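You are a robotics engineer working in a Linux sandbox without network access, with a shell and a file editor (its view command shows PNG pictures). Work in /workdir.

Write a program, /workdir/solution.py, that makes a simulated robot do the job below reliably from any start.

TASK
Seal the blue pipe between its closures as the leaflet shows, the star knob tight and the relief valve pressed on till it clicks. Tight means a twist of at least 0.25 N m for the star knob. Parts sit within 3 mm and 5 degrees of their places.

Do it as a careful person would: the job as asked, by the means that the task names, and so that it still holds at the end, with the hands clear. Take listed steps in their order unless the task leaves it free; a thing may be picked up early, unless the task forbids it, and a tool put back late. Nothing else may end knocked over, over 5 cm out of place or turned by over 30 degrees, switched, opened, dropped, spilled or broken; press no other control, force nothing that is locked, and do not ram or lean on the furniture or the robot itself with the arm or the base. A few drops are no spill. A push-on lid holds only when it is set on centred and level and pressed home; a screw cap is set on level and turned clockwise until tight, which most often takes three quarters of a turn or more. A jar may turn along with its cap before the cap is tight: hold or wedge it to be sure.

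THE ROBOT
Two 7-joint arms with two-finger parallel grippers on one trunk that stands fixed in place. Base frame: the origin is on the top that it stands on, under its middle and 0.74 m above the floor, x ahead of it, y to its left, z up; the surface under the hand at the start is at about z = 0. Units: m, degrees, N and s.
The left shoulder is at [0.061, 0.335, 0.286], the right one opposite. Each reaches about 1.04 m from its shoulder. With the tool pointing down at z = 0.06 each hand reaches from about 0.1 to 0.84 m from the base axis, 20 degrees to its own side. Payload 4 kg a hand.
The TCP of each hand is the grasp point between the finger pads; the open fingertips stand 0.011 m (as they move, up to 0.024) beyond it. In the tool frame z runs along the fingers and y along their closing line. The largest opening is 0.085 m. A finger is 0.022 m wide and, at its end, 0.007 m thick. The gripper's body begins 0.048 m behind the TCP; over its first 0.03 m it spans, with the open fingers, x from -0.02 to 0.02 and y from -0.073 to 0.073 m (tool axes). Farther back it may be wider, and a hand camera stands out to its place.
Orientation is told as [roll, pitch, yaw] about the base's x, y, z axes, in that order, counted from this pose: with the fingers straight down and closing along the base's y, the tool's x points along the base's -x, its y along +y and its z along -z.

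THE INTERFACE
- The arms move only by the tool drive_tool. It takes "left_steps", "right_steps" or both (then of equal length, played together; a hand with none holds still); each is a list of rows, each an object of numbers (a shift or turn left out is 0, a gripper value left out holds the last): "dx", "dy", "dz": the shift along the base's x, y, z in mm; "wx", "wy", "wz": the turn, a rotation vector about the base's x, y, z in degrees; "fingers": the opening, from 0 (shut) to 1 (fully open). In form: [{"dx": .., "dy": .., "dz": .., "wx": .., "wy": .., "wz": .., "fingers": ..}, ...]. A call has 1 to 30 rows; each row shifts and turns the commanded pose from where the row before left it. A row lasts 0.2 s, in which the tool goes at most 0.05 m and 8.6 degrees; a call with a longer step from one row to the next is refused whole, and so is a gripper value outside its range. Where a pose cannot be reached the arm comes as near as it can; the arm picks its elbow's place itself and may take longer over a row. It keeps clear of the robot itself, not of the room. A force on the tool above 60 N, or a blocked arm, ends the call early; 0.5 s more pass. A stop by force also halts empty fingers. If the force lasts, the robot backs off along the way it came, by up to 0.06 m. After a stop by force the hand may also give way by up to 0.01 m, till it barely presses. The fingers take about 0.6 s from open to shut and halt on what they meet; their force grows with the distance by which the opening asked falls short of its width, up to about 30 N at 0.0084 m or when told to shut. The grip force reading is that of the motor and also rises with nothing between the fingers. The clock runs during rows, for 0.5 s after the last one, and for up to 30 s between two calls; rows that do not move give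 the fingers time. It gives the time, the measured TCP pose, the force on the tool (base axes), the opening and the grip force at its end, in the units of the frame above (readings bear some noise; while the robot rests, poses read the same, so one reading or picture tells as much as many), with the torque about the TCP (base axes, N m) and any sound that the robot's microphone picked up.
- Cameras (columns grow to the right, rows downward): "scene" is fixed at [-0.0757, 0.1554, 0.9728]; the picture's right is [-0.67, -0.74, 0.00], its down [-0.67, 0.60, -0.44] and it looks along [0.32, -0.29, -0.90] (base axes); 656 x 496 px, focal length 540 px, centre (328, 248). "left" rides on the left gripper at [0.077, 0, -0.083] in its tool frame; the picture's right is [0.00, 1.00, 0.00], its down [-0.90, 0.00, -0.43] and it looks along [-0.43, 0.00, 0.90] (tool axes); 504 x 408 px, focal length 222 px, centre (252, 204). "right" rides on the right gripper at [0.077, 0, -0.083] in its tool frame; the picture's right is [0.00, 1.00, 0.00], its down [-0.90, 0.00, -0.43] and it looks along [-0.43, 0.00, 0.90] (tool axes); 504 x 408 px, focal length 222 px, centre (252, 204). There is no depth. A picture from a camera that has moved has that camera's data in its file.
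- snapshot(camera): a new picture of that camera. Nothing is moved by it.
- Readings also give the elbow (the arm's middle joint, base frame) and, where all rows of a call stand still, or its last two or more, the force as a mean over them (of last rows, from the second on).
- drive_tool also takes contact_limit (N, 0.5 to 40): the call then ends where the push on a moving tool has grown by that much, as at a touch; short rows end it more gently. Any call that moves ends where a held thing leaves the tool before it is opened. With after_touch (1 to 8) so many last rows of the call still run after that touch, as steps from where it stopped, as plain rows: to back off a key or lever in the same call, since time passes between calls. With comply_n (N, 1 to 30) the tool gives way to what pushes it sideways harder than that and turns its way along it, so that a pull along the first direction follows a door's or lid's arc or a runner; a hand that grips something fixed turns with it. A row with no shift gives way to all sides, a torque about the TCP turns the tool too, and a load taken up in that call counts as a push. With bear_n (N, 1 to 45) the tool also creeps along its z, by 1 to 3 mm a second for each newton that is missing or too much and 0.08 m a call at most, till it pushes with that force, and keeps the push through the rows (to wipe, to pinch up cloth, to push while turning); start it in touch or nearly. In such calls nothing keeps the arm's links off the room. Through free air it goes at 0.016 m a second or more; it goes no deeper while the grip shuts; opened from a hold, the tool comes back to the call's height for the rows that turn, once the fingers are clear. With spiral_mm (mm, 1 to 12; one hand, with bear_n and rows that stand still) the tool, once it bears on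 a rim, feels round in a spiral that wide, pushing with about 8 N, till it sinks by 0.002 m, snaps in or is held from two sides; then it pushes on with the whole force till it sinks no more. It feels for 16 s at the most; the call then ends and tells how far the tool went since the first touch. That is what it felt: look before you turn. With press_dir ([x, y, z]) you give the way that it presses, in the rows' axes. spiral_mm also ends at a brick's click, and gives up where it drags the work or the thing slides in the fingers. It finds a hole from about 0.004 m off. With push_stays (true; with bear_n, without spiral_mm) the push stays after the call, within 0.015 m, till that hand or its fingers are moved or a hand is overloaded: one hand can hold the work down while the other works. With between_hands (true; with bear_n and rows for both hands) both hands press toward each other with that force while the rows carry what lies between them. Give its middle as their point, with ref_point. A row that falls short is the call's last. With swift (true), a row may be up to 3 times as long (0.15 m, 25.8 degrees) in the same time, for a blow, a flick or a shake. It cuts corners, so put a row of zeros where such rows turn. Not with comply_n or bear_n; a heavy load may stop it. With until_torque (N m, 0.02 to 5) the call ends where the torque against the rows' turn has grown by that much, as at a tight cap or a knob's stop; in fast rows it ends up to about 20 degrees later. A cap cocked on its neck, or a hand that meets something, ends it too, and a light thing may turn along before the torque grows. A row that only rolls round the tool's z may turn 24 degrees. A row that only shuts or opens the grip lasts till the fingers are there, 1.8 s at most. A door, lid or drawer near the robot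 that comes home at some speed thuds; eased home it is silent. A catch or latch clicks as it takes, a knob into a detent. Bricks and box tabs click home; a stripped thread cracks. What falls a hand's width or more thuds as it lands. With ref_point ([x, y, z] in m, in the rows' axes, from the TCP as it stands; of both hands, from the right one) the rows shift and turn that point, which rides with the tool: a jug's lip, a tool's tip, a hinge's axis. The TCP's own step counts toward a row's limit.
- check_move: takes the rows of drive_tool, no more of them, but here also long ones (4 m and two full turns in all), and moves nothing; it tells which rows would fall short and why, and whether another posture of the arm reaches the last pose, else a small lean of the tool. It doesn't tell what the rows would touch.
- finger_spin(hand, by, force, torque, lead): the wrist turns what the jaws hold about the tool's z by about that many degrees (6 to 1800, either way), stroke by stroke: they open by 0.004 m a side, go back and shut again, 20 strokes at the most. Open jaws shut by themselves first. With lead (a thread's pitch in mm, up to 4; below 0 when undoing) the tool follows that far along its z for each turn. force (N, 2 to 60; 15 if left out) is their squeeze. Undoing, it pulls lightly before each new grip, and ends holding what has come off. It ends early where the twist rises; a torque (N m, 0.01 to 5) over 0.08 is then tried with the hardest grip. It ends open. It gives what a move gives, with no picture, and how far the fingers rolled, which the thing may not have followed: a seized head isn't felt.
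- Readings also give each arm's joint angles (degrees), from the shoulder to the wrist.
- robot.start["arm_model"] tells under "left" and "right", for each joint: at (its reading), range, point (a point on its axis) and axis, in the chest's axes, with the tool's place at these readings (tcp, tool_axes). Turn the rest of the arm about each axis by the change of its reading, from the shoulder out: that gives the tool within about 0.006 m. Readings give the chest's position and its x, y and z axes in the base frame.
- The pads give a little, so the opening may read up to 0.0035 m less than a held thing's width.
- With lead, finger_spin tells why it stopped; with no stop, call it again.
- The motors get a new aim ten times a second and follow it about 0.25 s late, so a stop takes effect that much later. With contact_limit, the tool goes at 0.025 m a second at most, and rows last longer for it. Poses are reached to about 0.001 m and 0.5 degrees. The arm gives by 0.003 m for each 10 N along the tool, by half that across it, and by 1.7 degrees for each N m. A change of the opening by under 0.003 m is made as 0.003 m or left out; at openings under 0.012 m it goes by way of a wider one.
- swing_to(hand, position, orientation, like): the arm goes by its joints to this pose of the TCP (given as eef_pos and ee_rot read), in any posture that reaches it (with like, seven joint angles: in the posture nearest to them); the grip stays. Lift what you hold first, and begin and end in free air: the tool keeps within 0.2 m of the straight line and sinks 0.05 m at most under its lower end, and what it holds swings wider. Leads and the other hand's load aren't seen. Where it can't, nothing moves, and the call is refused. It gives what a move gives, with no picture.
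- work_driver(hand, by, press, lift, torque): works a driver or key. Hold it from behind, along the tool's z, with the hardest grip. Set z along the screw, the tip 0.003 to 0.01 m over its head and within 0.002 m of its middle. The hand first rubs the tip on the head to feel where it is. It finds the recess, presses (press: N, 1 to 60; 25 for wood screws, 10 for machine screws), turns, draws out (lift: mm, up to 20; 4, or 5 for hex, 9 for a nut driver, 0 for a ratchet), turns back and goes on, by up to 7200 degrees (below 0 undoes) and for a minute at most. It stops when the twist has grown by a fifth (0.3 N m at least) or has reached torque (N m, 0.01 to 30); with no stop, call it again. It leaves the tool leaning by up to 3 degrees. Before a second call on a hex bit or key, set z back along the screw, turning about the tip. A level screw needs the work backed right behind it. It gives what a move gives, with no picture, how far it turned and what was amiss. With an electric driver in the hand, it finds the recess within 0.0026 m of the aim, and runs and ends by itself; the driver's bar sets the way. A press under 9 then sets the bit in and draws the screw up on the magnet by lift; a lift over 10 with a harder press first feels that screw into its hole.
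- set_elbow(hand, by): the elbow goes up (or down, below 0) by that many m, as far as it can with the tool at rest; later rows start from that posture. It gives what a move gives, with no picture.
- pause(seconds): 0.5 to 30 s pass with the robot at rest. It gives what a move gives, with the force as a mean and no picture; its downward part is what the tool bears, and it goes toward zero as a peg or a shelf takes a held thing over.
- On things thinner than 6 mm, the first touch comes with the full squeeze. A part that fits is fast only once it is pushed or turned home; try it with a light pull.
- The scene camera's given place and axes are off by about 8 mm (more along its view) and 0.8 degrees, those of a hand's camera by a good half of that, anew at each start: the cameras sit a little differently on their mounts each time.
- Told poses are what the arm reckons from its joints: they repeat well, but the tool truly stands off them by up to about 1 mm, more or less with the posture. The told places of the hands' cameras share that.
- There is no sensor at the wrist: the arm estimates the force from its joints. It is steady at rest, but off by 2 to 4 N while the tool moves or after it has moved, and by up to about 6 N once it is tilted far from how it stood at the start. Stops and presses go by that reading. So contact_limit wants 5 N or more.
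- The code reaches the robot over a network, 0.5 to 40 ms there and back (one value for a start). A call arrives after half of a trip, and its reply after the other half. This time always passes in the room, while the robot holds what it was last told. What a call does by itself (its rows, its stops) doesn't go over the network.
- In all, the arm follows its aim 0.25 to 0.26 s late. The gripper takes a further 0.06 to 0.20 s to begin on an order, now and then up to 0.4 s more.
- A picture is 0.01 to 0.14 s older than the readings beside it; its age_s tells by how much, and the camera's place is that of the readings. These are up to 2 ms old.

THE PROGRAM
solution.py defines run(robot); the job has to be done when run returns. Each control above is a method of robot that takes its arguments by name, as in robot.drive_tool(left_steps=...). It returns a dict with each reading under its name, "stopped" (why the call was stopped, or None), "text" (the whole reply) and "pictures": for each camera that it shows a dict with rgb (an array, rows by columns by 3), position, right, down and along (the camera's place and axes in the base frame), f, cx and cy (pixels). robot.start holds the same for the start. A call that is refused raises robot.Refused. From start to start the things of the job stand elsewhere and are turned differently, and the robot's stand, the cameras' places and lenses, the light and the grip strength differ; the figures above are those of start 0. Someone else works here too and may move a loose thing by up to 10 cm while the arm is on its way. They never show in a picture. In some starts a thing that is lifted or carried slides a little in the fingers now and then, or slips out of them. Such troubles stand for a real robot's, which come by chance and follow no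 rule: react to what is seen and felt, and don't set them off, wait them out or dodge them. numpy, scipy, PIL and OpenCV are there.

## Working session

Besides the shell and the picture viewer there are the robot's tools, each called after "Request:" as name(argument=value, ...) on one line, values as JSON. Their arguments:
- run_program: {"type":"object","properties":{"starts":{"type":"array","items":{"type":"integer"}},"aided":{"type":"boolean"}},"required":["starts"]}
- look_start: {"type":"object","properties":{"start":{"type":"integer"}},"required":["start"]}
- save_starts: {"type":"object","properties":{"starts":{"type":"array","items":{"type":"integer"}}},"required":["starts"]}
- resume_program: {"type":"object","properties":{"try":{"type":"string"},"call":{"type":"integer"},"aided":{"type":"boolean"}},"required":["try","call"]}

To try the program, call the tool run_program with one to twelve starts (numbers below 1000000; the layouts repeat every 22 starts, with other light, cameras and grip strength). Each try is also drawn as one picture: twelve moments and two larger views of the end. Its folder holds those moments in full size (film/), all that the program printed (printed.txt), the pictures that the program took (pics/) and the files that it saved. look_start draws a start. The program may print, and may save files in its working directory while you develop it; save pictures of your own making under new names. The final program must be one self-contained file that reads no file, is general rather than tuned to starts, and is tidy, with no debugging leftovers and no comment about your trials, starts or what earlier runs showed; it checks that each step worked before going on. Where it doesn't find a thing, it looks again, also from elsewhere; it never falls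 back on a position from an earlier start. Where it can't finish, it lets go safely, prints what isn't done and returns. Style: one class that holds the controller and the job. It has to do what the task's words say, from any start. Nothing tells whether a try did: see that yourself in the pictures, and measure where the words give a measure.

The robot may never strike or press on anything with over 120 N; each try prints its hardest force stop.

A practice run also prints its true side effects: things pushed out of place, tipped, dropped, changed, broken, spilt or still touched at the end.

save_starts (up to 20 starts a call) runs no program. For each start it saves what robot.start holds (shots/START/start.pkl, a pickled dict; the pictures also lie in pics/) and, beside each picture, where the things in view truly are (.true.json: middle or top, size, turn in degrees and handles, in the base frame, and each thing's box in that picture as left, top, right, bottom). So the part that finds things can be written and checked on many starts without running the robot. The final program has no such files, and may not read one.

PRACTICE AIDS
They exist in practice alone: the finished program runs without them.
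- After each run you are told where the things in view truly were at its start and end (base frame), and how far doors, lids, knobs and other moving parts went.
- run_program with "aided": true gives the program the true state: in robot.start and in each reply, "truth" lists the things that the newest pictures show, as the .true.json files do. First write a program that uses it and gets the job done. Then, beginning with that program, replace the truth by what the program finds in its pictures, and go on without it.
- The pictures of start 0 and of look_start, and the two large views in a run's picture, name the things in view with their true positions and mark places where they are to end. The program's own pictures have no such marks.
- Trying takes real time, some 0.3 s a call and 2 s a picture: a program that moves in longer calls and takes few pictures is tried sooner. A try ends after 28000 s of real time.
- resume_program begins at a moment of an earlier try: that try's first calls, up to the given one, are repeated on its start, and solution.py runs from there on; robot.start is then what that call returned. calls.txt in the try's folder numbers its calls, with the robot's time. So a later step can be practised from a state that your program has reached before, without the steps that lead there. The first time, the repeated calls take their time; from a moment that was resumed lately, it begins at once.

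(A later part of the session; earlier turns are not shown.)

Request:
run_program(starts=[23,24,26,28,29,30], aided=true)

```text
start 23: the program ran to its end; ended at 361 s after 114 calls; force stops 0; side effects: none; picture: runs/026_start23/film.png
truly, at the start (base frame, m): bottom closure middle [0.179, 0.08, 0.094], turned 104.0 degrees; pipe seal middle [0.165, 0.234, 0.008], turned -52.0 degrees; filler core middle [0.267, 0.328, 0.065], turned -75.0 degrees; test pipe middle [0.185, 0.314, 0.06], turned -52.0 degrees; pipe seal middle [0.204, -0.081, 0.008], turned -112.0 degrees; top closure middle [0.126, -0.164, 0.01], turned -18.0 degrees; star knob middle [0.332, -0.086, 0.012], turned -75.0 degrees; relief valve middle [0.246, -0.163, 0.011], turned 29.0 degrees; leaflet middle [0.51, 0.09, 0.133], turned -99.0 degrees; reagent bottle middle [0.59, -0.34, 0.078], turned -105.0 degrees; core peg middle [0.267, 0.328, 0.016], turned -75.0 degrees
truly, at the end (base frame, m): bottom closure middle [0.179, 0.08, 0.094], turned 104.0 degrees; pipe seal middle [0.184, 0.058, 0.028], turned -25.0 degrees; filler core middle [0.185, 0.058, 0.077], turned -75.0 degrees; test pipe middle [0.104, 0.262, 0.02], turned -59.0 degrees; pipe seal middle [0.204, -0.081, 0.008], turned -112.0 degrees; top closure middle [0.126, -0.164, 0.01], turned -18.0 degrees; star knob middle [0.332, -0.086, 0.012], turned -75.0 degrees; relief valve middle [0.246, -0.163, 0.011], turned 29.0 degrees; leaflet middle [0.51, 0.09, 0.133], turned -99.0 degrees; core peg middle [0.267, 0.328, 0.016], turned -75.0 degrees
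28.] p0 q0.92 l0.15 u2.2 | *valve[ 246. -163.] p89 q0.89 l0.15 u2.2 e[ 0.4 -0.2  0.2] T90 | *seal[204. -81.] p180 q0.88 l0.15 u1.6 e[ 0.4  0.1 -0. ] | *closure[ 126. -164.] p0 q0.89 l0.15 u2.8 e[ 0.1  0.  -0. ] | pipe[103. 263.] p89 q0.85 l0.15 u3.7
  TRUTH [('test pipe', [0.104, 0.262, 0.02], 90)]
STEP pipe 180.1
  PLAN pipe [102.6 263.   20. ] none None
Setback: no hand can take the pipe
   LOOK 36 scene 0.9s plate q0.61 s0.96 u25.8 [197.3  96.4] yaw103.0 e[18.3 16.4 -0.5]
         *knob[332. -86.] p0 q0.91 l0.15 u1.5 e[-0.5 -0.3 -0.5] | *peg[267. 328.] p0 q0.92 l0.15 u2.2 | *valve[ 246. -163.] p89 q0.89 l0.15 u2.2 e[ 0.4 -0.2  0.2] T90 | *seal[204. -81.] p180 q0.88 l0.15 u1.6 e[ 0.4  0.1 -0. ] | *closure[ 126. -164.] p0 q0.89 l0.15 u2.8 e[ 0.1  0.  -0. ] | pipe[103. 263.] p89 q0.85 l0.15 u3.7
  TRUTH [('test pipe', [0.104, 0.262, 0.02], 90)]
STEP pipe 180.1
  PLAN pipe [102.6 263.   20. ] none None
Setback: no hand can take the pipe
   LOOK 37 scene 0.9s plate q0.61 s0.96 u25.8 [197.3  96.3] yaw102.9 e[18.3 16.3 -0.5]
         *knob[332. -86.] p0 q0.91 l0.15 u1.5 e[-0.5 -0.3 -0.5] | *peg[267. 328.] p0 q0.92 l0.15 u2.2 | *valve[ 246. -163.] p89 q0.89 l0.15 u2.2 e[ 0.4 -0.2  0.2] T90 | *seal[204. -81.] p180 q0.88 l0.15 u1.6 e[ 0.4  0.1 -0. ] | *closure[ 126. -164.] p0 q0.89 l0.15 u2.8 e[ 0.1  0.  -0. ] | pipe[103. 263.] p89 q0.85 l0.15 u3.7
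  TRUTH [('test pipe', [0.104, 0.262, 0.02], 90)]
STEP pipe 180.1
  PLAN pipe [102.6 263.   20. ] none None
Setback: no hand can take the pipe
   LOOK 38 scene 0.9s plate q0.61 s0.96 u25.8 [197.3  96.5] yaw103.0 e[18.3 16.5 -0.5]
         *knob[332. -86.] p0 q0.91 l0.15 u1.5 e[-0.5 -0.3 -0.5] | *peg[267. 328.] p0 q0.92 l0.15 u2.2 | *valve[ 246. -163.] p89 q0.89 l0.15 u2.2 e[ 0.4 -0.2  0.2] T90 | *seal[204. -81.] p180 q0.88 l0.15 u1.6 e[ 0.4  0.1 -0. ] | *closure[ 126. -164.] p0 q0.89 l0.15 u2.8 e[ 0.1  0.  -0. ] | pipe[103. 263.] p89 q0.85 l0.15 u3.7
  TRUTH [('test pipe', [0.104, 0.262, 0.02], 90)]
   LOOK 39 scene 0.9s plate q0.62 s0.96 u25.8 [197.4  96.3] yaw103.1 e[18.4 16.3 -0.5]
         *knob[332. -86.] p0 q0.91 l0.15 u1.5 e[-0.5 -0.3 -0.5] | *peg[267. 328.] p0 q0.92 l0.15 u2.2 | *valve[ 246. -163.] p89 q0.89 l0.15 u2.2 e[ 0.4 -0.2  0.2] T90 | *seal[204. -81.] p180 q0.88 l0.15 u1.6 e[ 0.4  0.1 -0. ] | *closure[ 126. -164.] p0 q0.89 l0.15 u2.8 e[ 0.1  0.  -0. ] | pipe[103. 263.] p89 q0.85 l0.15 u3.7
  TRUTH [('test pipe', [0.104, 0.262, 0.02], 90)]
Not done: pipe, upper seal, top closure, star knob, relief valve

start 24: the program ran to its end; ended at 338 s after 73 calls; force stops 0; side effects: none; picture: runs/026_start24/film.png
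truly, at the start (base frame, m): bottom closure middle [0.209, 0.013, 0.094], turned -110.0 degrees; pipe seal middle [0.029, 0.245, 0.008], turned 88.0 degrees; filler core middle [0.053, 0.139, 0.065], turned -82.0 degrees; test pipe middle [0.163, 0.208, 0.06], turned 48.0 degrees; pipe seal middle [0.079, -0.102, 0.008], turned -110.0 degrees; top closure middle [-0.008, -0.205, 0.01], turned -102.0 degrees; star knob middle [0.242, -0.171, 0.012], turned -91.0 degrees; relief valve middle [0.147, -0.269, 0.02], turned -102.0 degrees; reagent bottle middle [0.54, -0.39, 0.078], turned -105.0 degrees; leaflet middle [0.416, -0.059, 0.133], turned -97.0 degrees; retain box middle [0.54, -0.57, 0.038], turned -93.0 degrees
truly, at the end (base frame, m): bottom closure middle [0.209, 0.013, 0.094], turned -110.0 degrees; pipe seal middle [0.216, 0.034, 0.028], turned -72.0 degrees; filler core middle [0.303, -0.041, 0.011], turned 175.0 degrees; test pipe middle [0.163, 0.208, 0.06], turned 48.0 degrees; pipe seal middle [0.079, -0.102, 0.008], turned -110.0 degrees; top closure middle [-0.008, -0.205, 0.01], turned -102.0 degrees; star knob middle [0.242, -0.171, 0.012], turned -91.0 degrees; relief valve middle [0.147, -0.269, 0.02], turned -102.0 degrees; leaflet middle [0.416, -0.059, 0.133], turned -97.0 degrees
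e
   LOOK 22 scene 0.6s plate q0.81 s0.98 u23.5 [207.2  15.9] yaw-109.3 e[-1.8  2.9 -0.5]
         *pipe[164. 208.] p0 q0.93 l0.15 u1.5 e[ 0.6 -0.2 -0. ] | *closure[  -7. -208.] p0 q0.93 l0.15 u3.3 e[ 1.1 -2.5 -0. ] | *knob[ 243. -169.] p0 q0.91 l0.15 u2.9 e[ 0.8  1.8 -0.5] | *seal[  77. -104.] p180 q0.90 l0.15 u2.2 e[-1.8 -1.6 -0. ] | *core[301. -42.] p89 q0.90 l0.15 u1.9 e[-1.5 -0.9 -0.5] T90 | *valve[ 145. -270.] p0 q0.90 l0.15 u2.8 e[-1.9 -1.3 -0. ] | *peg[ 54. 139.] p0 q0.77 l0.15 u1.1
  TRUTH [('filler core', [0.303, -0.041, 0.011], 90)]
STEP filler core 126.7
  PLAN filler core [301.5 -41.9  10.5] none None
Setback: no hand can take the filler core
   LOOK 23 scene 0.7s plate q0.80 s0.98 u23.5 [207.2  15.8] yaw-109.3 e[-1.8  2.8 -0.5]
         *pipe[164. 208.] p0 q0.93 l0.15 u1.5 e[ 0.6 -0.2 -0. ] | *closure[  -7. -208.] p0 q0.93 l0.15 u3.3 e[ 1.1 -2.5 -0. ] | *knob[ 243. -169.] p0 q0.91 l0.15 u2.9 e[ 0.8  1.8 -0.5] | *seal[  77. -104.] p180 q0.90 l0.15 u2.2 e[-1.8 -1.6 -0. ] | *core[301. -42.] p89 q0.90 l0.15 u1.9 e[-1.5 -0.9 -0.5] T90 | *valve[ 145. -270.] p0 q0.90 l0.15 u2.8 e[-1.9 -1.3 -0. ] | *peg[ 54. 139.] p0 q0.77 l0.15 u1.1
  TRUTH [('filler core', [0.303, -0.041, 0.011], 90)]
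STEP filler core 126.7
  PLAN filler core [301.5 -41.9  10.5] none None
Setback: no hand can take the filler core
   LOOK 24 scene 0.6s plate q0.81 s0.98 u23.5 [207.2  15.9] yaw-109.3 e[-1.8  2.9 -0.5]
         *pipe[164. 208.] p0 q0.93 l0.15 u1.5 e[ 0.6 -0.2 -0. ] | *closure[  -7. -208.] p0 q0.93 l0.15 u3.3 e[ 1.1 -2.5 -0. ] | *knob[ 243. -169.] p0 q0.91 l0.15 u2.9 e[ 0.8  1.8 -0.5] | *seal[  77. -104.] p180 q0.90 l0.15 u2.2 e[-1.8 -1.6 -0. ] | *core[301. -42.] p89 q0.90 l0.15 u1.9 e[-1.5 -0.9 -0.5] T90 | *valve[ 145. -270.] p0 q0.90 l0.15 u2.8 e[-1.9 -1.3 -0. ] | *peg[ 54. 139.] p0 q0.77 l0.15 u1.1
  TRUTH [('filler core', [0.303, -0.041, 0.011], 90)]
   LOOK 25 scene 0.6s plate q0.78 s0.98 u23.5 [207.2  15.8] yaw-109.4 e[-1.8  2.8 -0.5]
         *pipe[164. 208.] p0 q0.93 l0.15 u1.5 e[ 0.6 -0.2 -0. ] | *closure[  -7. -208.] p0 q0.93 l0.15 u3.3 e[ 1.1 -2.5 -0. ] | *knob[ 243. -169.] p0 q0.91 l0.15 u2.9 e[ 0.8  1.8 -0.5] | *seal[  77. -104.] p180 q0.90 l0.15 u2.2 e[-1.8 -1.6 -0. ] | *core[301. -42.] p89 q0.90 l0.15 u1.9 e[-1.5 -0.9 -0.5] T90 | *valve[ 145. -270.] p0 q0.90 l0.15 u2.8 e[-1.9 -1.3 -0. ] | *peg[ 54. 139.] p0 q0.77 l0.15 u1.1
  TRUTH [('filler core', [0.303, -0.041, 0.011], 90)]
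Not done: filler core, pipe, upper seal, top closure, star knob, relief valve

start 26: the program ran to its end; ended at 601 s after 273 calls; force stops 0; side effects: none; picture: runs/026_start26/film.png
truly, at the start (base frame, m): bottom closure middle [0.145, -0.063, 0.094], turned -101.0 degrees; pipe seal middle [0.055, 0.118, 0.008], turned 10.0 degrees; filler core middle [0.265, 0.109, 0.065], turned -69.0 degrees; test pipe middle [0.163, 0.187, 0.06], turned -89.0 degrees; pipe seal middle [0.003, -0.163, 0.008], turned -103.0 degrees; top closure middle [0.165, -0.39, 0.01], turned -113.0 degrees; star knob middle [0.2, -0.26, 0.012], turned 99.0 degrees; relief valve middle [0.355, -0.338, 0.011], turned -138.0 degrees; reagent bottle middle [0.59, -0.54, 0.078], turned -105.0 degrees; leaflet middle [0.477, 0.038, 0.133], turned -76.0 degrees; retain box middle [0.59, -0.72, 0.038], turned -93.0 degrees; core peg middle [0.265, 0.109, 0.016], turned -69.0 degrees
truly, at the end (base frame, m): bottom closure middle [0.145, -0.062, 0.094], turned -101.0 degrees; pipe seal middle [0.15, -0.041, 0.028], turned 12.0 degrees; test pipe middle [0.15, -0.042, 0.088], turned 30.0 degrees; top closure middle [0.15, -0.041, 0.162], turned -83.0 degrees; star knob middle [0.149, -0.041, 0.183], turned 56.0 degrees; relief valve middle [0.134, -0.119, 0.048], turned -44.0 degrees; leaflet middle [0.477, 0.038, 0.133], turned -76.0 degrees; core peg middle [0.265, 0.109, 0.016], turned -69.0 degrees; reagent bottle middle [0.59, -0.54, 0.078], turned -105.0 degrees
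 -1.5, 2.7] w 0.0 28.8 
    585.8 r drive 1x{'dx': -0.31, 'dy': -0.69, 'dz': -2.0}  -> [ 146.4 -125.6   98.7] [-0.1, 55.1, -29.9] F [2.0, -0.3, 2.5] w 0.0 28.3 
    586.5 r drive 1x{'dx': 0.09, 'dy': 0.31, 'dz': -2.0}  -> [ 146.4 -125.5   97.2] [-0.1, 55.1, -29.9] F [2.3, -0.3, 2.8] w 0.0 28.1 
    587.2 r drive 1x{'dx': 0.09, 'dy': 0.21, 'dz': -2.0}  -> [ 146.3 -125.4   96.4] [0.0, 55.2, -29.9] F [2.6, 0.0, 7.3] w 0.0 28.9 
    588.0 r drive 1x{'dx': 0.2, 'dy': 0.06, 'dz': -2.0}  -> [ 146.4 -125.4   95.9] [-0.1, 55.4, -29.8] F [1.4, 0.1, 11.8] w 0.0 29.2 
    588.7 r drive 1x{'dx': 0.2, 'dy': 0.07, 'dz': -2.0}  -> [ 146.8 -125.3   95.2] [-0.1, 55.7, -29.8] F [1.8, -0.7, 15.5] w 0.0 28.6 
    589.4 r drive 1x{'dx': -0.09, 'dy': -0.09, 'dz': -2.0}  -> [ 146.5 -125.2   94.7] [-0.1, 55.8, -29.8] F [2.0, -0.3, 19.4] w 0.0 29.4 
    590.1 r drive 1x{'dx': 0.24, 'dy': -0.21, 'dz': -2.0}  -> [ 146.6 -125.9   90.9] [0.0, 55.6, -29.8] F [1.6, -0.7, 15.7] w 0.0 28.4 ['heard: snap']
    590.8 r drive 1x{'dx': 0.05, 'dy': 0.5, 'dz': -2.0}  -> [ 146.7 -125.8   90.8] [0.0, 55.7, -29.7] F [2.6, -1.3, 21.5] w 0.0 29.0 
    591.6 r drive 1x{'dy': 0.4, 'dz': -2.0}  -> [ 147.  -125.9   90.7] [0.0, 55.9, -29.7] F [3.8, -1.9, 27.5] w 0.0 29.2 
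    592.7 r drive 3x{'dx': -0.23, 'dy': -0.32, 'dz': 6.67}  -> [ 146.6 -125.7  103.6] [0.0, 55.0, -29.9] F [2.0, -1.6, 0.3] w 0.0 28.3 
    593.4 r drive 1x{'dx': -0.24, 'dy': 0.43, 'dz': 22.21, 'wx': -0.1, 'wy': -0.17}  -> [ 146.5 -124.7  124.9] [0.0, 54.5, -29.9] F [1.8, -1.2, 0.6] w 0.0 28.3 
    594.1 r drive 1x{'dx': -0.14, 'dy': -0.57, 'dz': 0.91, 'wx': 0.15, 'wy': 0.26}  -> [ 146.7 -125.7  125.8] [-0.1, 55.1, -29.9] F [1.7, -1.6, 1.2] w 0.0 28.0 
      joints [-11.9  46.  -36.  130.6 -22.   49.  146.8]
    595.8 r drive 1x{'fingers': 1.0}  -> [ 146.7 -125.7  126.1] [-0.1, 55.1, -30.0] F [1.4, -1.4, 0.9] w 85.2 0.2 
   LOOK 76 right 0.0s plate q0.66 s0.70 u1.7 [145.6 -62.1] yaw-100.6 e[ 0.6 -0.1 -0.5]
         *peg[266. 110.] p0 q0.92 l0.15 u1.8
      SEAT relief valve foot 33.0 (rest 33.5, home 28.0) q0.75 s1.00 [-0.1 -0.3] tilt 0  e[ 0.8 -0.5  5. ] T1
    597.9 r drive 7x{'dz': 17.57}  -> [ 146.3 -125.   249.8] [-0.1, 54.9, -30.0] F [1.7, -0.7, 0.8] w 85.2 0.1 
    599.2 r swing_to dev1 -> [ 185.1 -162.7  246. ] [0.5, 44.4, -20.6] F [0.1, 1.6, 1.4] w 85.2 0.0 
    601.3 r swing_to dev4 -> [ 362.7 -410.   370. ] [0.0, 0.1, -54.5] F [0.7, 1.6, -2.3] w 85.2 0.1 
The pipe is sealed, the star knob is tight and the relief valve is on.

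start 28: the program ran to its end; ended at 782 s after 241 calls; force stops 0; side effects: none; picture: runs/026_start28/film.png
truly, at the start (base frame, m): bottom closure middle [0.193, 0.079, 0.094], turned -68.0 degrees; pipe seal middle [0.04, 0.133, 0.008], turned 25.0 degrees; filler core middle [0.246, 0.294, 0.065], turned -119.0 degrees; test pipe middle [0.233, 0.401, 0.06], turned 28.0 degrees; pipe seal middle [0.145, -0.093, 0.008], turned -112.0 degrees; top closure middle [0.13, -0.168, 0.01], turned -104.0 degrees; star knob middle [0.242, -0.108, 0.012], turned -99.0 degrees; relief valve middle [0.335, -0.104, 0.011], turned 68.0 degrees; leaflet middle [0.471, 0.124, 0.133], turned -89.0 degrees; core peg middle [0.246, 0.294, 0.016], turned -119.0 degrees
truly, at the end (base frame, m): bottom closure middle [0.193, 0.079, 0.094], turned -68.0 degrees; pipe seal middle [0.185, 0.1, 0.028], turned -5.0 degrees; test pipe middle [0.185, 0.1, 0.088], turned 58.0 degrees; top closure middle [0.185, 0.1, 0.162], turned -89.0 degrees; star knob middle [0.185, 0.1, 0.183], turned -124.0 degrees; relief valve middle [0.301, 0.265, 0.011], turned -170.0 degrees; leaflet middle [0.471, 0.124, 0.133], turned -89.0 degrees; core peg middle [0.246, 0.293, 0.016], turned -119.0 degrees
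e', [0.301, 0.265, 0.011], 91)]
STEP relief valve 571.4
  PLAN relief valve [301.9 264.7  11.2] none None
Setback: no hand can take the relief valve
   LOOK 73 scene 0.2s plate q0.78 s0.92 u23.2 [184.3  69.9] yaw-67.0 e[-8.7 -9.1 -0.5]
         *peg[247. 293.] p0 q0.93 l0.15 u2.2 | *valve[302. 265.] p90 q0.71 l0.15 u1.9 e[ 0.9 -0.3  0.2] T91
  TRUTH [('relief valve', [0.301, 0.265, 0.011], 91)]
STEP relief valve 571.4
  PLAN relief valve [301.9 264.7  11.2] none None
Setback: no hand can take the relief valve
   LOOK 74 scene 0.2s plate q0.78 s0.92 u23.2 [184.3  69.9] yaw-67.0 e[-8.7 -9.1 -0.5]
         *peg[247. 293.] p0 q0.93 l0.15 u2.2 | *valve[302. 265.] p90 q0.71 l0.15 u1.9 e[ 0.9 -0.3  0.2] T91
  TRUTH [('relief valve', [0.301, 0.265, 0.011], 91)]
STEP relief valve 571.4
  PLAN relief valve [301.9 264.7  11.2] none None
Setback: no hand can take the relief valve
   LOOK 75 scene 0.2s plate q0.77 s0.92 u23.2 [184.3  69.8] yaw-67.0 e[-8.7 -9.2 -0.5]
         *peg[247. 293.] p0 q0.93 l0.15 u2.2 | *valve[302. 265.] p90 q0.71 l0.15 u1.9 e[ 0.9 -0.3  0.2] T91
  TRUTH [('relief valve', [0.301, 0.265, 0.011], 91)]
STEP relief valve 571.4
  PLAN relief valve [301.9 264.7  11.2] none None
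Setback: no hand can take the relief valve
   LOOK 76 scene 0.1s plate q0.77 s0.92 u23.2 [184.3  69.9] yaw-66.9 e[-8.7 -9.1 -0.5]
         *peg[247. 293.] p0 q0.93 l0.15 u2.2 | *valve[302. 265.] p90 q0.71 l0.15 u1.9 e[ 0.9 -0.3  0.2] T91
  TRUTH [('relief valve', [0.301, 0.265, 0.011], 91)]
STEP relief valve 571.4
  PLAN relief valve [301.9 264.7  11.2] none None
Setback: no hand can take the relief valve
   LOOK 77 scene 0.2s plate q0.77 s0.92 u23.2 [184.3  69.9] yaw-67.0 e[-8.7 -9.1 -0.5]
         *peg[247. 293.] p0 q0.93 l0.15 u2.2 | *valve[302. 265.] p90 q0.71 l0.15 u1.9 e[ 0.9 -0.3  0.2] T91
  TRUTH [('relief valve', [0.301, 0.265, 0.011], 91)]
STEP relief valve 571.4
  PLAN relief valve [301.9 264.7  11.2] none None
Setback: no hand can take the relief valve
   LOOK 78 scene 0.2s plate q0.77 s0.92 u23.2 [184.3  69.9] yaw-66.9 e[-8.7 -9.1 -0.5]
         *peg[247. 293.] p0 q0.93 l0.15 u2.2 | *valve[302. 265.] p90 q0.71 l0.15 u1.9 e[ 0.9 -0.3  0.2] T91
  TRUTH [('relief valve', [0.301, 0.265, 0.011], 91)]
   LOOK 79 scene 0.2s plate q0.77 s0.92 u23.2 [184.3  69.9] yaw-67.0 e[-8.7 -9.1 -0.5]
         *peg[247. 293.] p0 q0.93 l0.15 u2.2 | *valve[302. 265.] p90 q0.71 l0.15 u1.9 e[ 0.9 -0.3  0.2] T91
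  TRUTH [('relief valve', [0.301, 0.265, 0.011], 91)]
Not done: relief valve

start 29: the program ran to its end; ended at 1217 s after 663 calls; force stops 0; side effects: pt seal high on the floor; picture: runs/026_start29/film.png
truly, at the start (base frame, m): bottom closure middle [0.157, -0.199, 0.094], turned -91.0 degrees; pipe seal middle [0.042, -0.111, 0.008], turned -60.0 degrees; filler core middle [0.191, 0.059, 0.065], turned -129.0 degrees; test pipe middle [0.174, -0.045, 0.06], turned 45.0 degrees; pipe seal middle [0.008, -0.227, 0.008], turned -100.0 degrees; top closure middle [0.059, -0.438, 0.01], turned -87.0 degrees; star knob middle [0.269, -0.273, 0.012], turned -147.0 degrees; relief valve middle [0.198, -0.394, 0.011], turned -70.0 degrees; leaflet middle [0.464, -0.266, 0.133], turned -102.0 degrees; reagent bottle middle [0.54, -0.59, 0.078], turned -105.0 degrees
truly, at the end (base frame, m): bottom closure middle [0.157, -0.199, 0.094], turned -91.0 degrees; filler core middle [0.158, -0.177, 0.077], turned 25.0 degrees; test pipe middle [0.157, -0.177, 0.088], turned 89.0 degrees; top closure middle [0.059, -0.438, 0.01], turned -87.0 degrees; star knob middle [0.269, -0.273, 0.012], turned -147.0 degrees; relief valve middle [0.198, -0.394, 0.011], turned -70.0 degrees; retain box middle [0.54, -0.77, 0.038], turned -93.0 degrees; reagent bottle middle [0.54, -0.59, 0.078], turned -105.0 degrees
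 -438.] p0 q0.91 l0.15 u2.0 | *knob[ 269. -273.] p0 q0.87 l0.15 u2.3 e[-0.3  0.2 -0.5] | *valve[ 199. -394.] p90 q0.85 l0.15 u2.5 e[0.6 0.3 0.2] T90
   1199.3 l swing_to dev3 -> [500.9 385.3 543.1] [59.7, 43.2, -139.2] F [-0.3, 0.5, 1.4] w 58.4 0.0 
   1202.3 l swing_to dev7 -> [436.5  23.1 444.6] [22.3, 46.3, 127.2] F [-0.6, 2.4, 1.9] w 58.4 0.1 
   1205.4 l swing_to dev6 -> [  98.1 -166.   348.7] [-0.1, 30.0, 40.2] F [-0.1, 1.3, 0.8] w 58.4 0.2 
   LOOK 274 left 0.4s plate q0.73 s0.75 u2.7 [ 157.2 -198.8] yaw-90.5 e[ 0.2  0.2 -0.5]
         *peg[191.  59.] p0 q0.94 l0.15 u1.9 | closure[  60. -438.] p0 q0.91 l0.15 u2.0 | *valve[ 198. -394.] p90 q0.90 l0.15 u2.5 e[0.  0.2 0.2] T90 | knob[ 269. -273.] p0 q0.87 l0.15 u2.3
   LOOK 275 scene 0.5s noplate [(0.31, 0.21)]
         peg[191.  59.] p0 q0.94 l0.15 u1.9 | closure[  60. -438.] p0 q0.91 l0.15 u2.0 | *valve[ 198. -394.] p90 q0.90 l0.15 u2.5 e[0.  0.2 0.2] T90 | knob[ 269. -273.] p0 q0.87 l0.15 u2.3
   1209.8 l swing_to dev1 -> [ -3.5  98.4 347.6] [38.5, 42.3, 57.4] F [-1.0, -1.3, -1.9] w 58.4 0.1 
   1212.5 l swing_to dev4 -> [-94.6 373.5 297.4] [46.2, 27.1, -21.3] F [0.1, -2.8, -1.3] w 58.4 0.1 
   1213.4 l swing_to dev7 -> [-113.8  347.8  287.2] [40.0, 23.6, -29.2] F [1.5, -2.6, -0.1] w 58.4 0.0 
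   1215.6 l swing_to dev6 -> [-274.1  174.6  351.7] [0.0, 14.7, -54.2] F [0.0, 0.1, -1.4] w 58.4 0.0 
   LOOK 276 left 0.7s noplate [(0.0, 0.0)]
         peg[191.  59.] p0 q0.94 l0.15 u1.9 | closure[  60. -438.] p0 q0.91 l0.15 u2.0 | valve[ 198. -394.] p90 q0.90 l0.15 u2.5 | knob[ 269. -273.] p0 q0.87 l0.15 u2.3
   LOOK 277 scene 0.6s noplate [(0.39, 0.29)]
         peg[191.  59.] p0 q0.94 l0.15 u1.9 | closure[  60. -438.] p0 q0.91 l0.15 u2.0 | *valve[ 198. -394.] p90 q0.90 l0.15 u2.5 e[0.  0.2 0.2] T90 | *knob[ 269. -273.] p0 q0.87 l0.15 u2.3 e[-0.3  0.2 -0.5]
Setback: the upper seal, the base plate or the leaflet is not to be found
   LOOK 278 scene 0.5s noplate [(0.4, 0.29)]
         peg[191.  59.] p0 q0.94 l0.15 u1.9 | closure[  60. -438.] p0 q0.91 l0.15 u2.0 | *valve[ 198. -394.] p90 q0.90 l0.15 u2.5 e[0.  0.2 0.2] T90 | *knob[ 269. -273.] p0 q0.87 l0.15 u2.3 e[-0.3  0.2 -0.5]
  TRUTH []
   LOOK 279 scene 0.5s noplate [(0.4, 0.29)]
         peg[191.  59.] p0 q0.94 l0.15 u1.9 | closure[  60. -438.] p0 q0.91 l0.15 u2.0 | *valve[ 198. -394.] p90 q0.90 l0.15 u2.5 e[0.  0.2 0.2] T90 | *knob[ 269. -273.] p0 q0.87 l0.15 u2.3 e[-0.3  0.2 -0.5]
  TRUTH []
Not done: upper seal, top closure, star knob, relief valve

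start 30: the program ran to its end; ended at 551 s after 351 calls; force stops 0; side effects: none; picture: runs/026_start30/film.png
truly, at the start (base frame, m): bottom closure middle [0.265, -0.132, 0.094], turned -154.0 degrees; pipe seal middle [0.223, 0.007, 0.008], turned 155.0 degrees; filler core middle [0.14, 0.079, 0.065], turned -103.0 degrees; test pipe middle [0.089, 0.216, 0.06], turned -115.0 degrees; pipe seal middle [0.039, -0.196, 0.008], turned -97.0 degrees; star knob middle [0.263, -0.258, 0.012], turned -111.0 degrees; relief valve middle [0.179, -0.262, 0.02], turned -86.0 degrees; leaflet middle [0.482, -0.092, 0.133], turned -87.0 degrees; reagent bottle middle [0.59, -0.54, 0.078], turned -105.0 degrees; retain box middle [0.59, -0.72, 0.038], turned -93.0 degrees
truly, at the end (base frame, m): bottom closure middle [0.265, -0.132, 0.094], turned -154.0 degrees; pipe seal middle [0.285, -0.123, 0.028], turned -172.0 degrees; test pipe middle [0.285, -0.123, 0.088], turned 80.0 degrees; top closure middle [0.284, -0.122, 0.162], turned -79.0 degrees; star knob middle [0.208, -0.095, 0.018], turned -154.0 degrees; relief valve middle [0.179, -0.262, 0.02], turned -86.0 degrees; core peg middle [0.14, 0.079, 0.016], turned -103.0 degrees; leaflet middle [0.482, -0.092, 0.133], turned -87.0 degrees
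, -0.4, -1.2] w 85.3 0.1 
    536.1 r swing_to dev3 -> [218.1 -75.5 267.7] [25.9, 28.5, 147.6] F [0.2, -0.6, -2.2] w 85.3 0.0 
    538.5 r swing_to dev1 -> [201.4 -72.7 262.5] [-0.1, 45.0, 108.6] F [-0.5, -1.9, -2.3] w 85.3 0.0 
   LOOK 108 right 0.5s plate q0.76 s0.82 u2.0 [ 265.5 -131.5] yaw-154.1 e[ 0.5  0.5 -0.5]
         *peg[139.  80.] p0 q0.95 l0.15 u1.7 | *valve[ 179. -262.] p0 q0.84 l0.15 u1.9 e[ 0.3  0.4 -0. ] | *knob[210. -95.] p89 q0.58 l0.15 u1.5 e[ 2.2  0.2 -1. ] T90
    540.5 r drive 4x{'dx': -0.28, 'dy': -0.52, 'dz': -23.77, 'wx': -0.01, 'wy': 0.02, 'wz': 1.95}  -> [200.1 -74.6 167.4] [0.2, 45.0, 116.3] F [-0.5, -2.3, -2.6] w 85.3 0.0 
   LOOK 109 right 0.1s plate q0.69 s0.87 u1.5 [ 264.7 -131.1] yaw-154.2 e[-0.3  0.9 -0.5]
         peg[139.  80.] p0 q0.95 l0.15 u1.7 | *valve[ 179. -261.] p0 q0.86 l0.15 u1.8 e[-0.3  1.1 -0. ] | *knob[209. -95.] p89 q0.53 l0.15 u1.1 e[ 1.   0.5 -1. ] T90
    541.6 r drive 1x{'fingers': 0.64}  -> [200.  -74.3 167.4] [0.1, 45.0, 116.3] F [-0.7, -2.6, -2.9] w 54.4 0.1 
    542.7 r drive 3x{'dx': -0.16, 'dz': -26.65, 'wx': 0.01, 'wy': -0.02, 'wz': -0.37}  -> [200.  -74.7  86.6] [0.1, 45.3, 115.5] F [-0.6, -3.1, -1.3] w 54.4 0.0 
   LOOK 110 right 0.2s plate q0.72 s0.53 u2.0 [ 265.9 -130.7] yaw-154.0 e[ 0.9  1.3 -0.5]
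         peg[139.  80.] p0 q0.95 l0.15 u1.7 | *valve[ 180. -260.] p0 q0.87 l0.15 u1.8 e[0.8 1.6 0. ] | *knob[210. -95.] p90 q0.42 l0.15 u0.8 e[ 2.1  0.1 -1. ] T90
    545.8 r drive 2x{'dx': 0.03, 'dy': -0.12, 'dz': -29.58, 'wx': 0.15, 'wy': 0.03, 'wz': 0.64} {'contact_limit': 12} -> [199.6 -75.1  27.4] [-0.1, 44.8, 116.3] F [-1.2, -4.1, -1.6] w 54.4 0.0 
   LOOK 111 right 0.2s plate q0.55 s0.89 u1.1 [ 264.8 -131.7] yaw-153.9 e[-0.2  0.3 -0.5]
         peg[139.  80.] p0 q0.95 l0.15 u1.7 | *valve[ 180. -260.] p0 q0.87 l0.15 u1.8 e[0.8 1.6 0. ]
Setback: the star knob is not where it was
    547.2 r drive 1x{'fingers': 0.68}  -> [199.3 -75.   27.5] [-0.1, 44.7, 116.3] F [-1.1, -4.4, -1.9] w 58.3 0.0 
    550.1 r drive 12x{'dz': 18.98}  -> [200.  -75.  256.5] [-0.2, 44.5, 116.3] F [-1.0, -1.7, -3.2] w 58.3 0.0 
   LOOK 112 scene 0.4s noplate [(0.68, 0.07)]
         peg[139.  80.] p0 q0.95 l0.15 u1.7 | valve[ 180. -260.] p0 q0.87 l0.15 u1.8
  TRUTH [('star knob', [0.208, -0.095, 0.018], 90)]
   LOOK 113 scene 0.6s noplate [(0.66, 0.07)]
         peg[139.  80.] p0 q0.95 l0.15 u1.7 | valve[ 180. -260.] p0 q0.87 l0.15 u1.8
  TRUTH [('star knob', [0.208, -0.095, 0.018], 90)]
Not done: star knob, relief valve
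```

```bash
cd /workdir; ls; ls dev runs | head -150; wc -l src/*.py; cat dev/mk.sh
```

```text
dev
pics
runs
shots
solution.py
src
start0
dev:
S.npy
am6.py
c1.py
c2.py
c3.py
c4.py
cache.py
cal.pkl
collect.py
core1.py
crop.py
data.py
det.pkl
ed.py
exp1.py
fitgrip.py
g1.py
g10.py
g2.py
g3.py
g4.py
g5.py
g6.py
g7.py
g8.py
g9.py
h1.py
h2.py
h3.py
h4.py
h5.py
h6.py
i1.py
job1.py
job2.py
kin0.py
lib0.py
m1.py
m2.py
meas.py
mk.sh
mont.py
mt.py
n2.py
n3.py
n4.py
near.pkl
near.py
o1.py
o2.py
o3.py
o4.py
o5.py
o6.py
o7.py
o8.py
o9.py
off.py
ov.py
ov2.py
ovh.py
p1.py
pl1.py
r1.py
r2.py
r3.py
r4.py
replay.py
rows.pkl
rows2.pkl
rows3.pkl
s1.py
s2.py
show.sh
tr.py
tri.py
truth.py
u1.py
vis1.py
z_debug.py
z_drop.py
z_flip.py

runs:
001_start0
004_start6
005_start6
006_start6
007_start6
008_start6
009_start6
010_start6
011_start1
011_start16
011_start3
012_start0
012_start10
012_start11
012_start2
012_start4
012_start5
012_start7
012_start8
012_start9
013_start12
013_start13
013_start14
013_start15
013_start17
013_start18
013_start19
013_start20
013_start21
013_start28
014_start8
015_start8
016_start8
017_start8
018_start8
019_start1
019_start2
019_start3
019_start8
020_start11
020_start13
020_start3
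020_start4
020_start5
020_start9
021_start13
021_start15
021_start19
021_start20
021_start4
021_start5
021_start6
021_start9
022_start10
022_start16
022_start17
022_start18
022_start3
022_start5
023_start18
024_start18
025_start10
025_start18
026_start23
026_start24
  564 src/a_head.py
  128 src/b_robot.py
  176 src/c_see.py
  255 src/d_move.py
  503 src/e_job.py
 1626 total
#!/bin/bash
cd /workdir; cat src/[a-e]_*.py > solution.py
[ "$1" = final ] || cat dev/z_debug.py >> solution.py
python3 -c "import ast;ast.parse(open('/workdir/solution.py').read())" && awk 'length>120{print FILENAME": "FNR" too long"}' src/*.py
```

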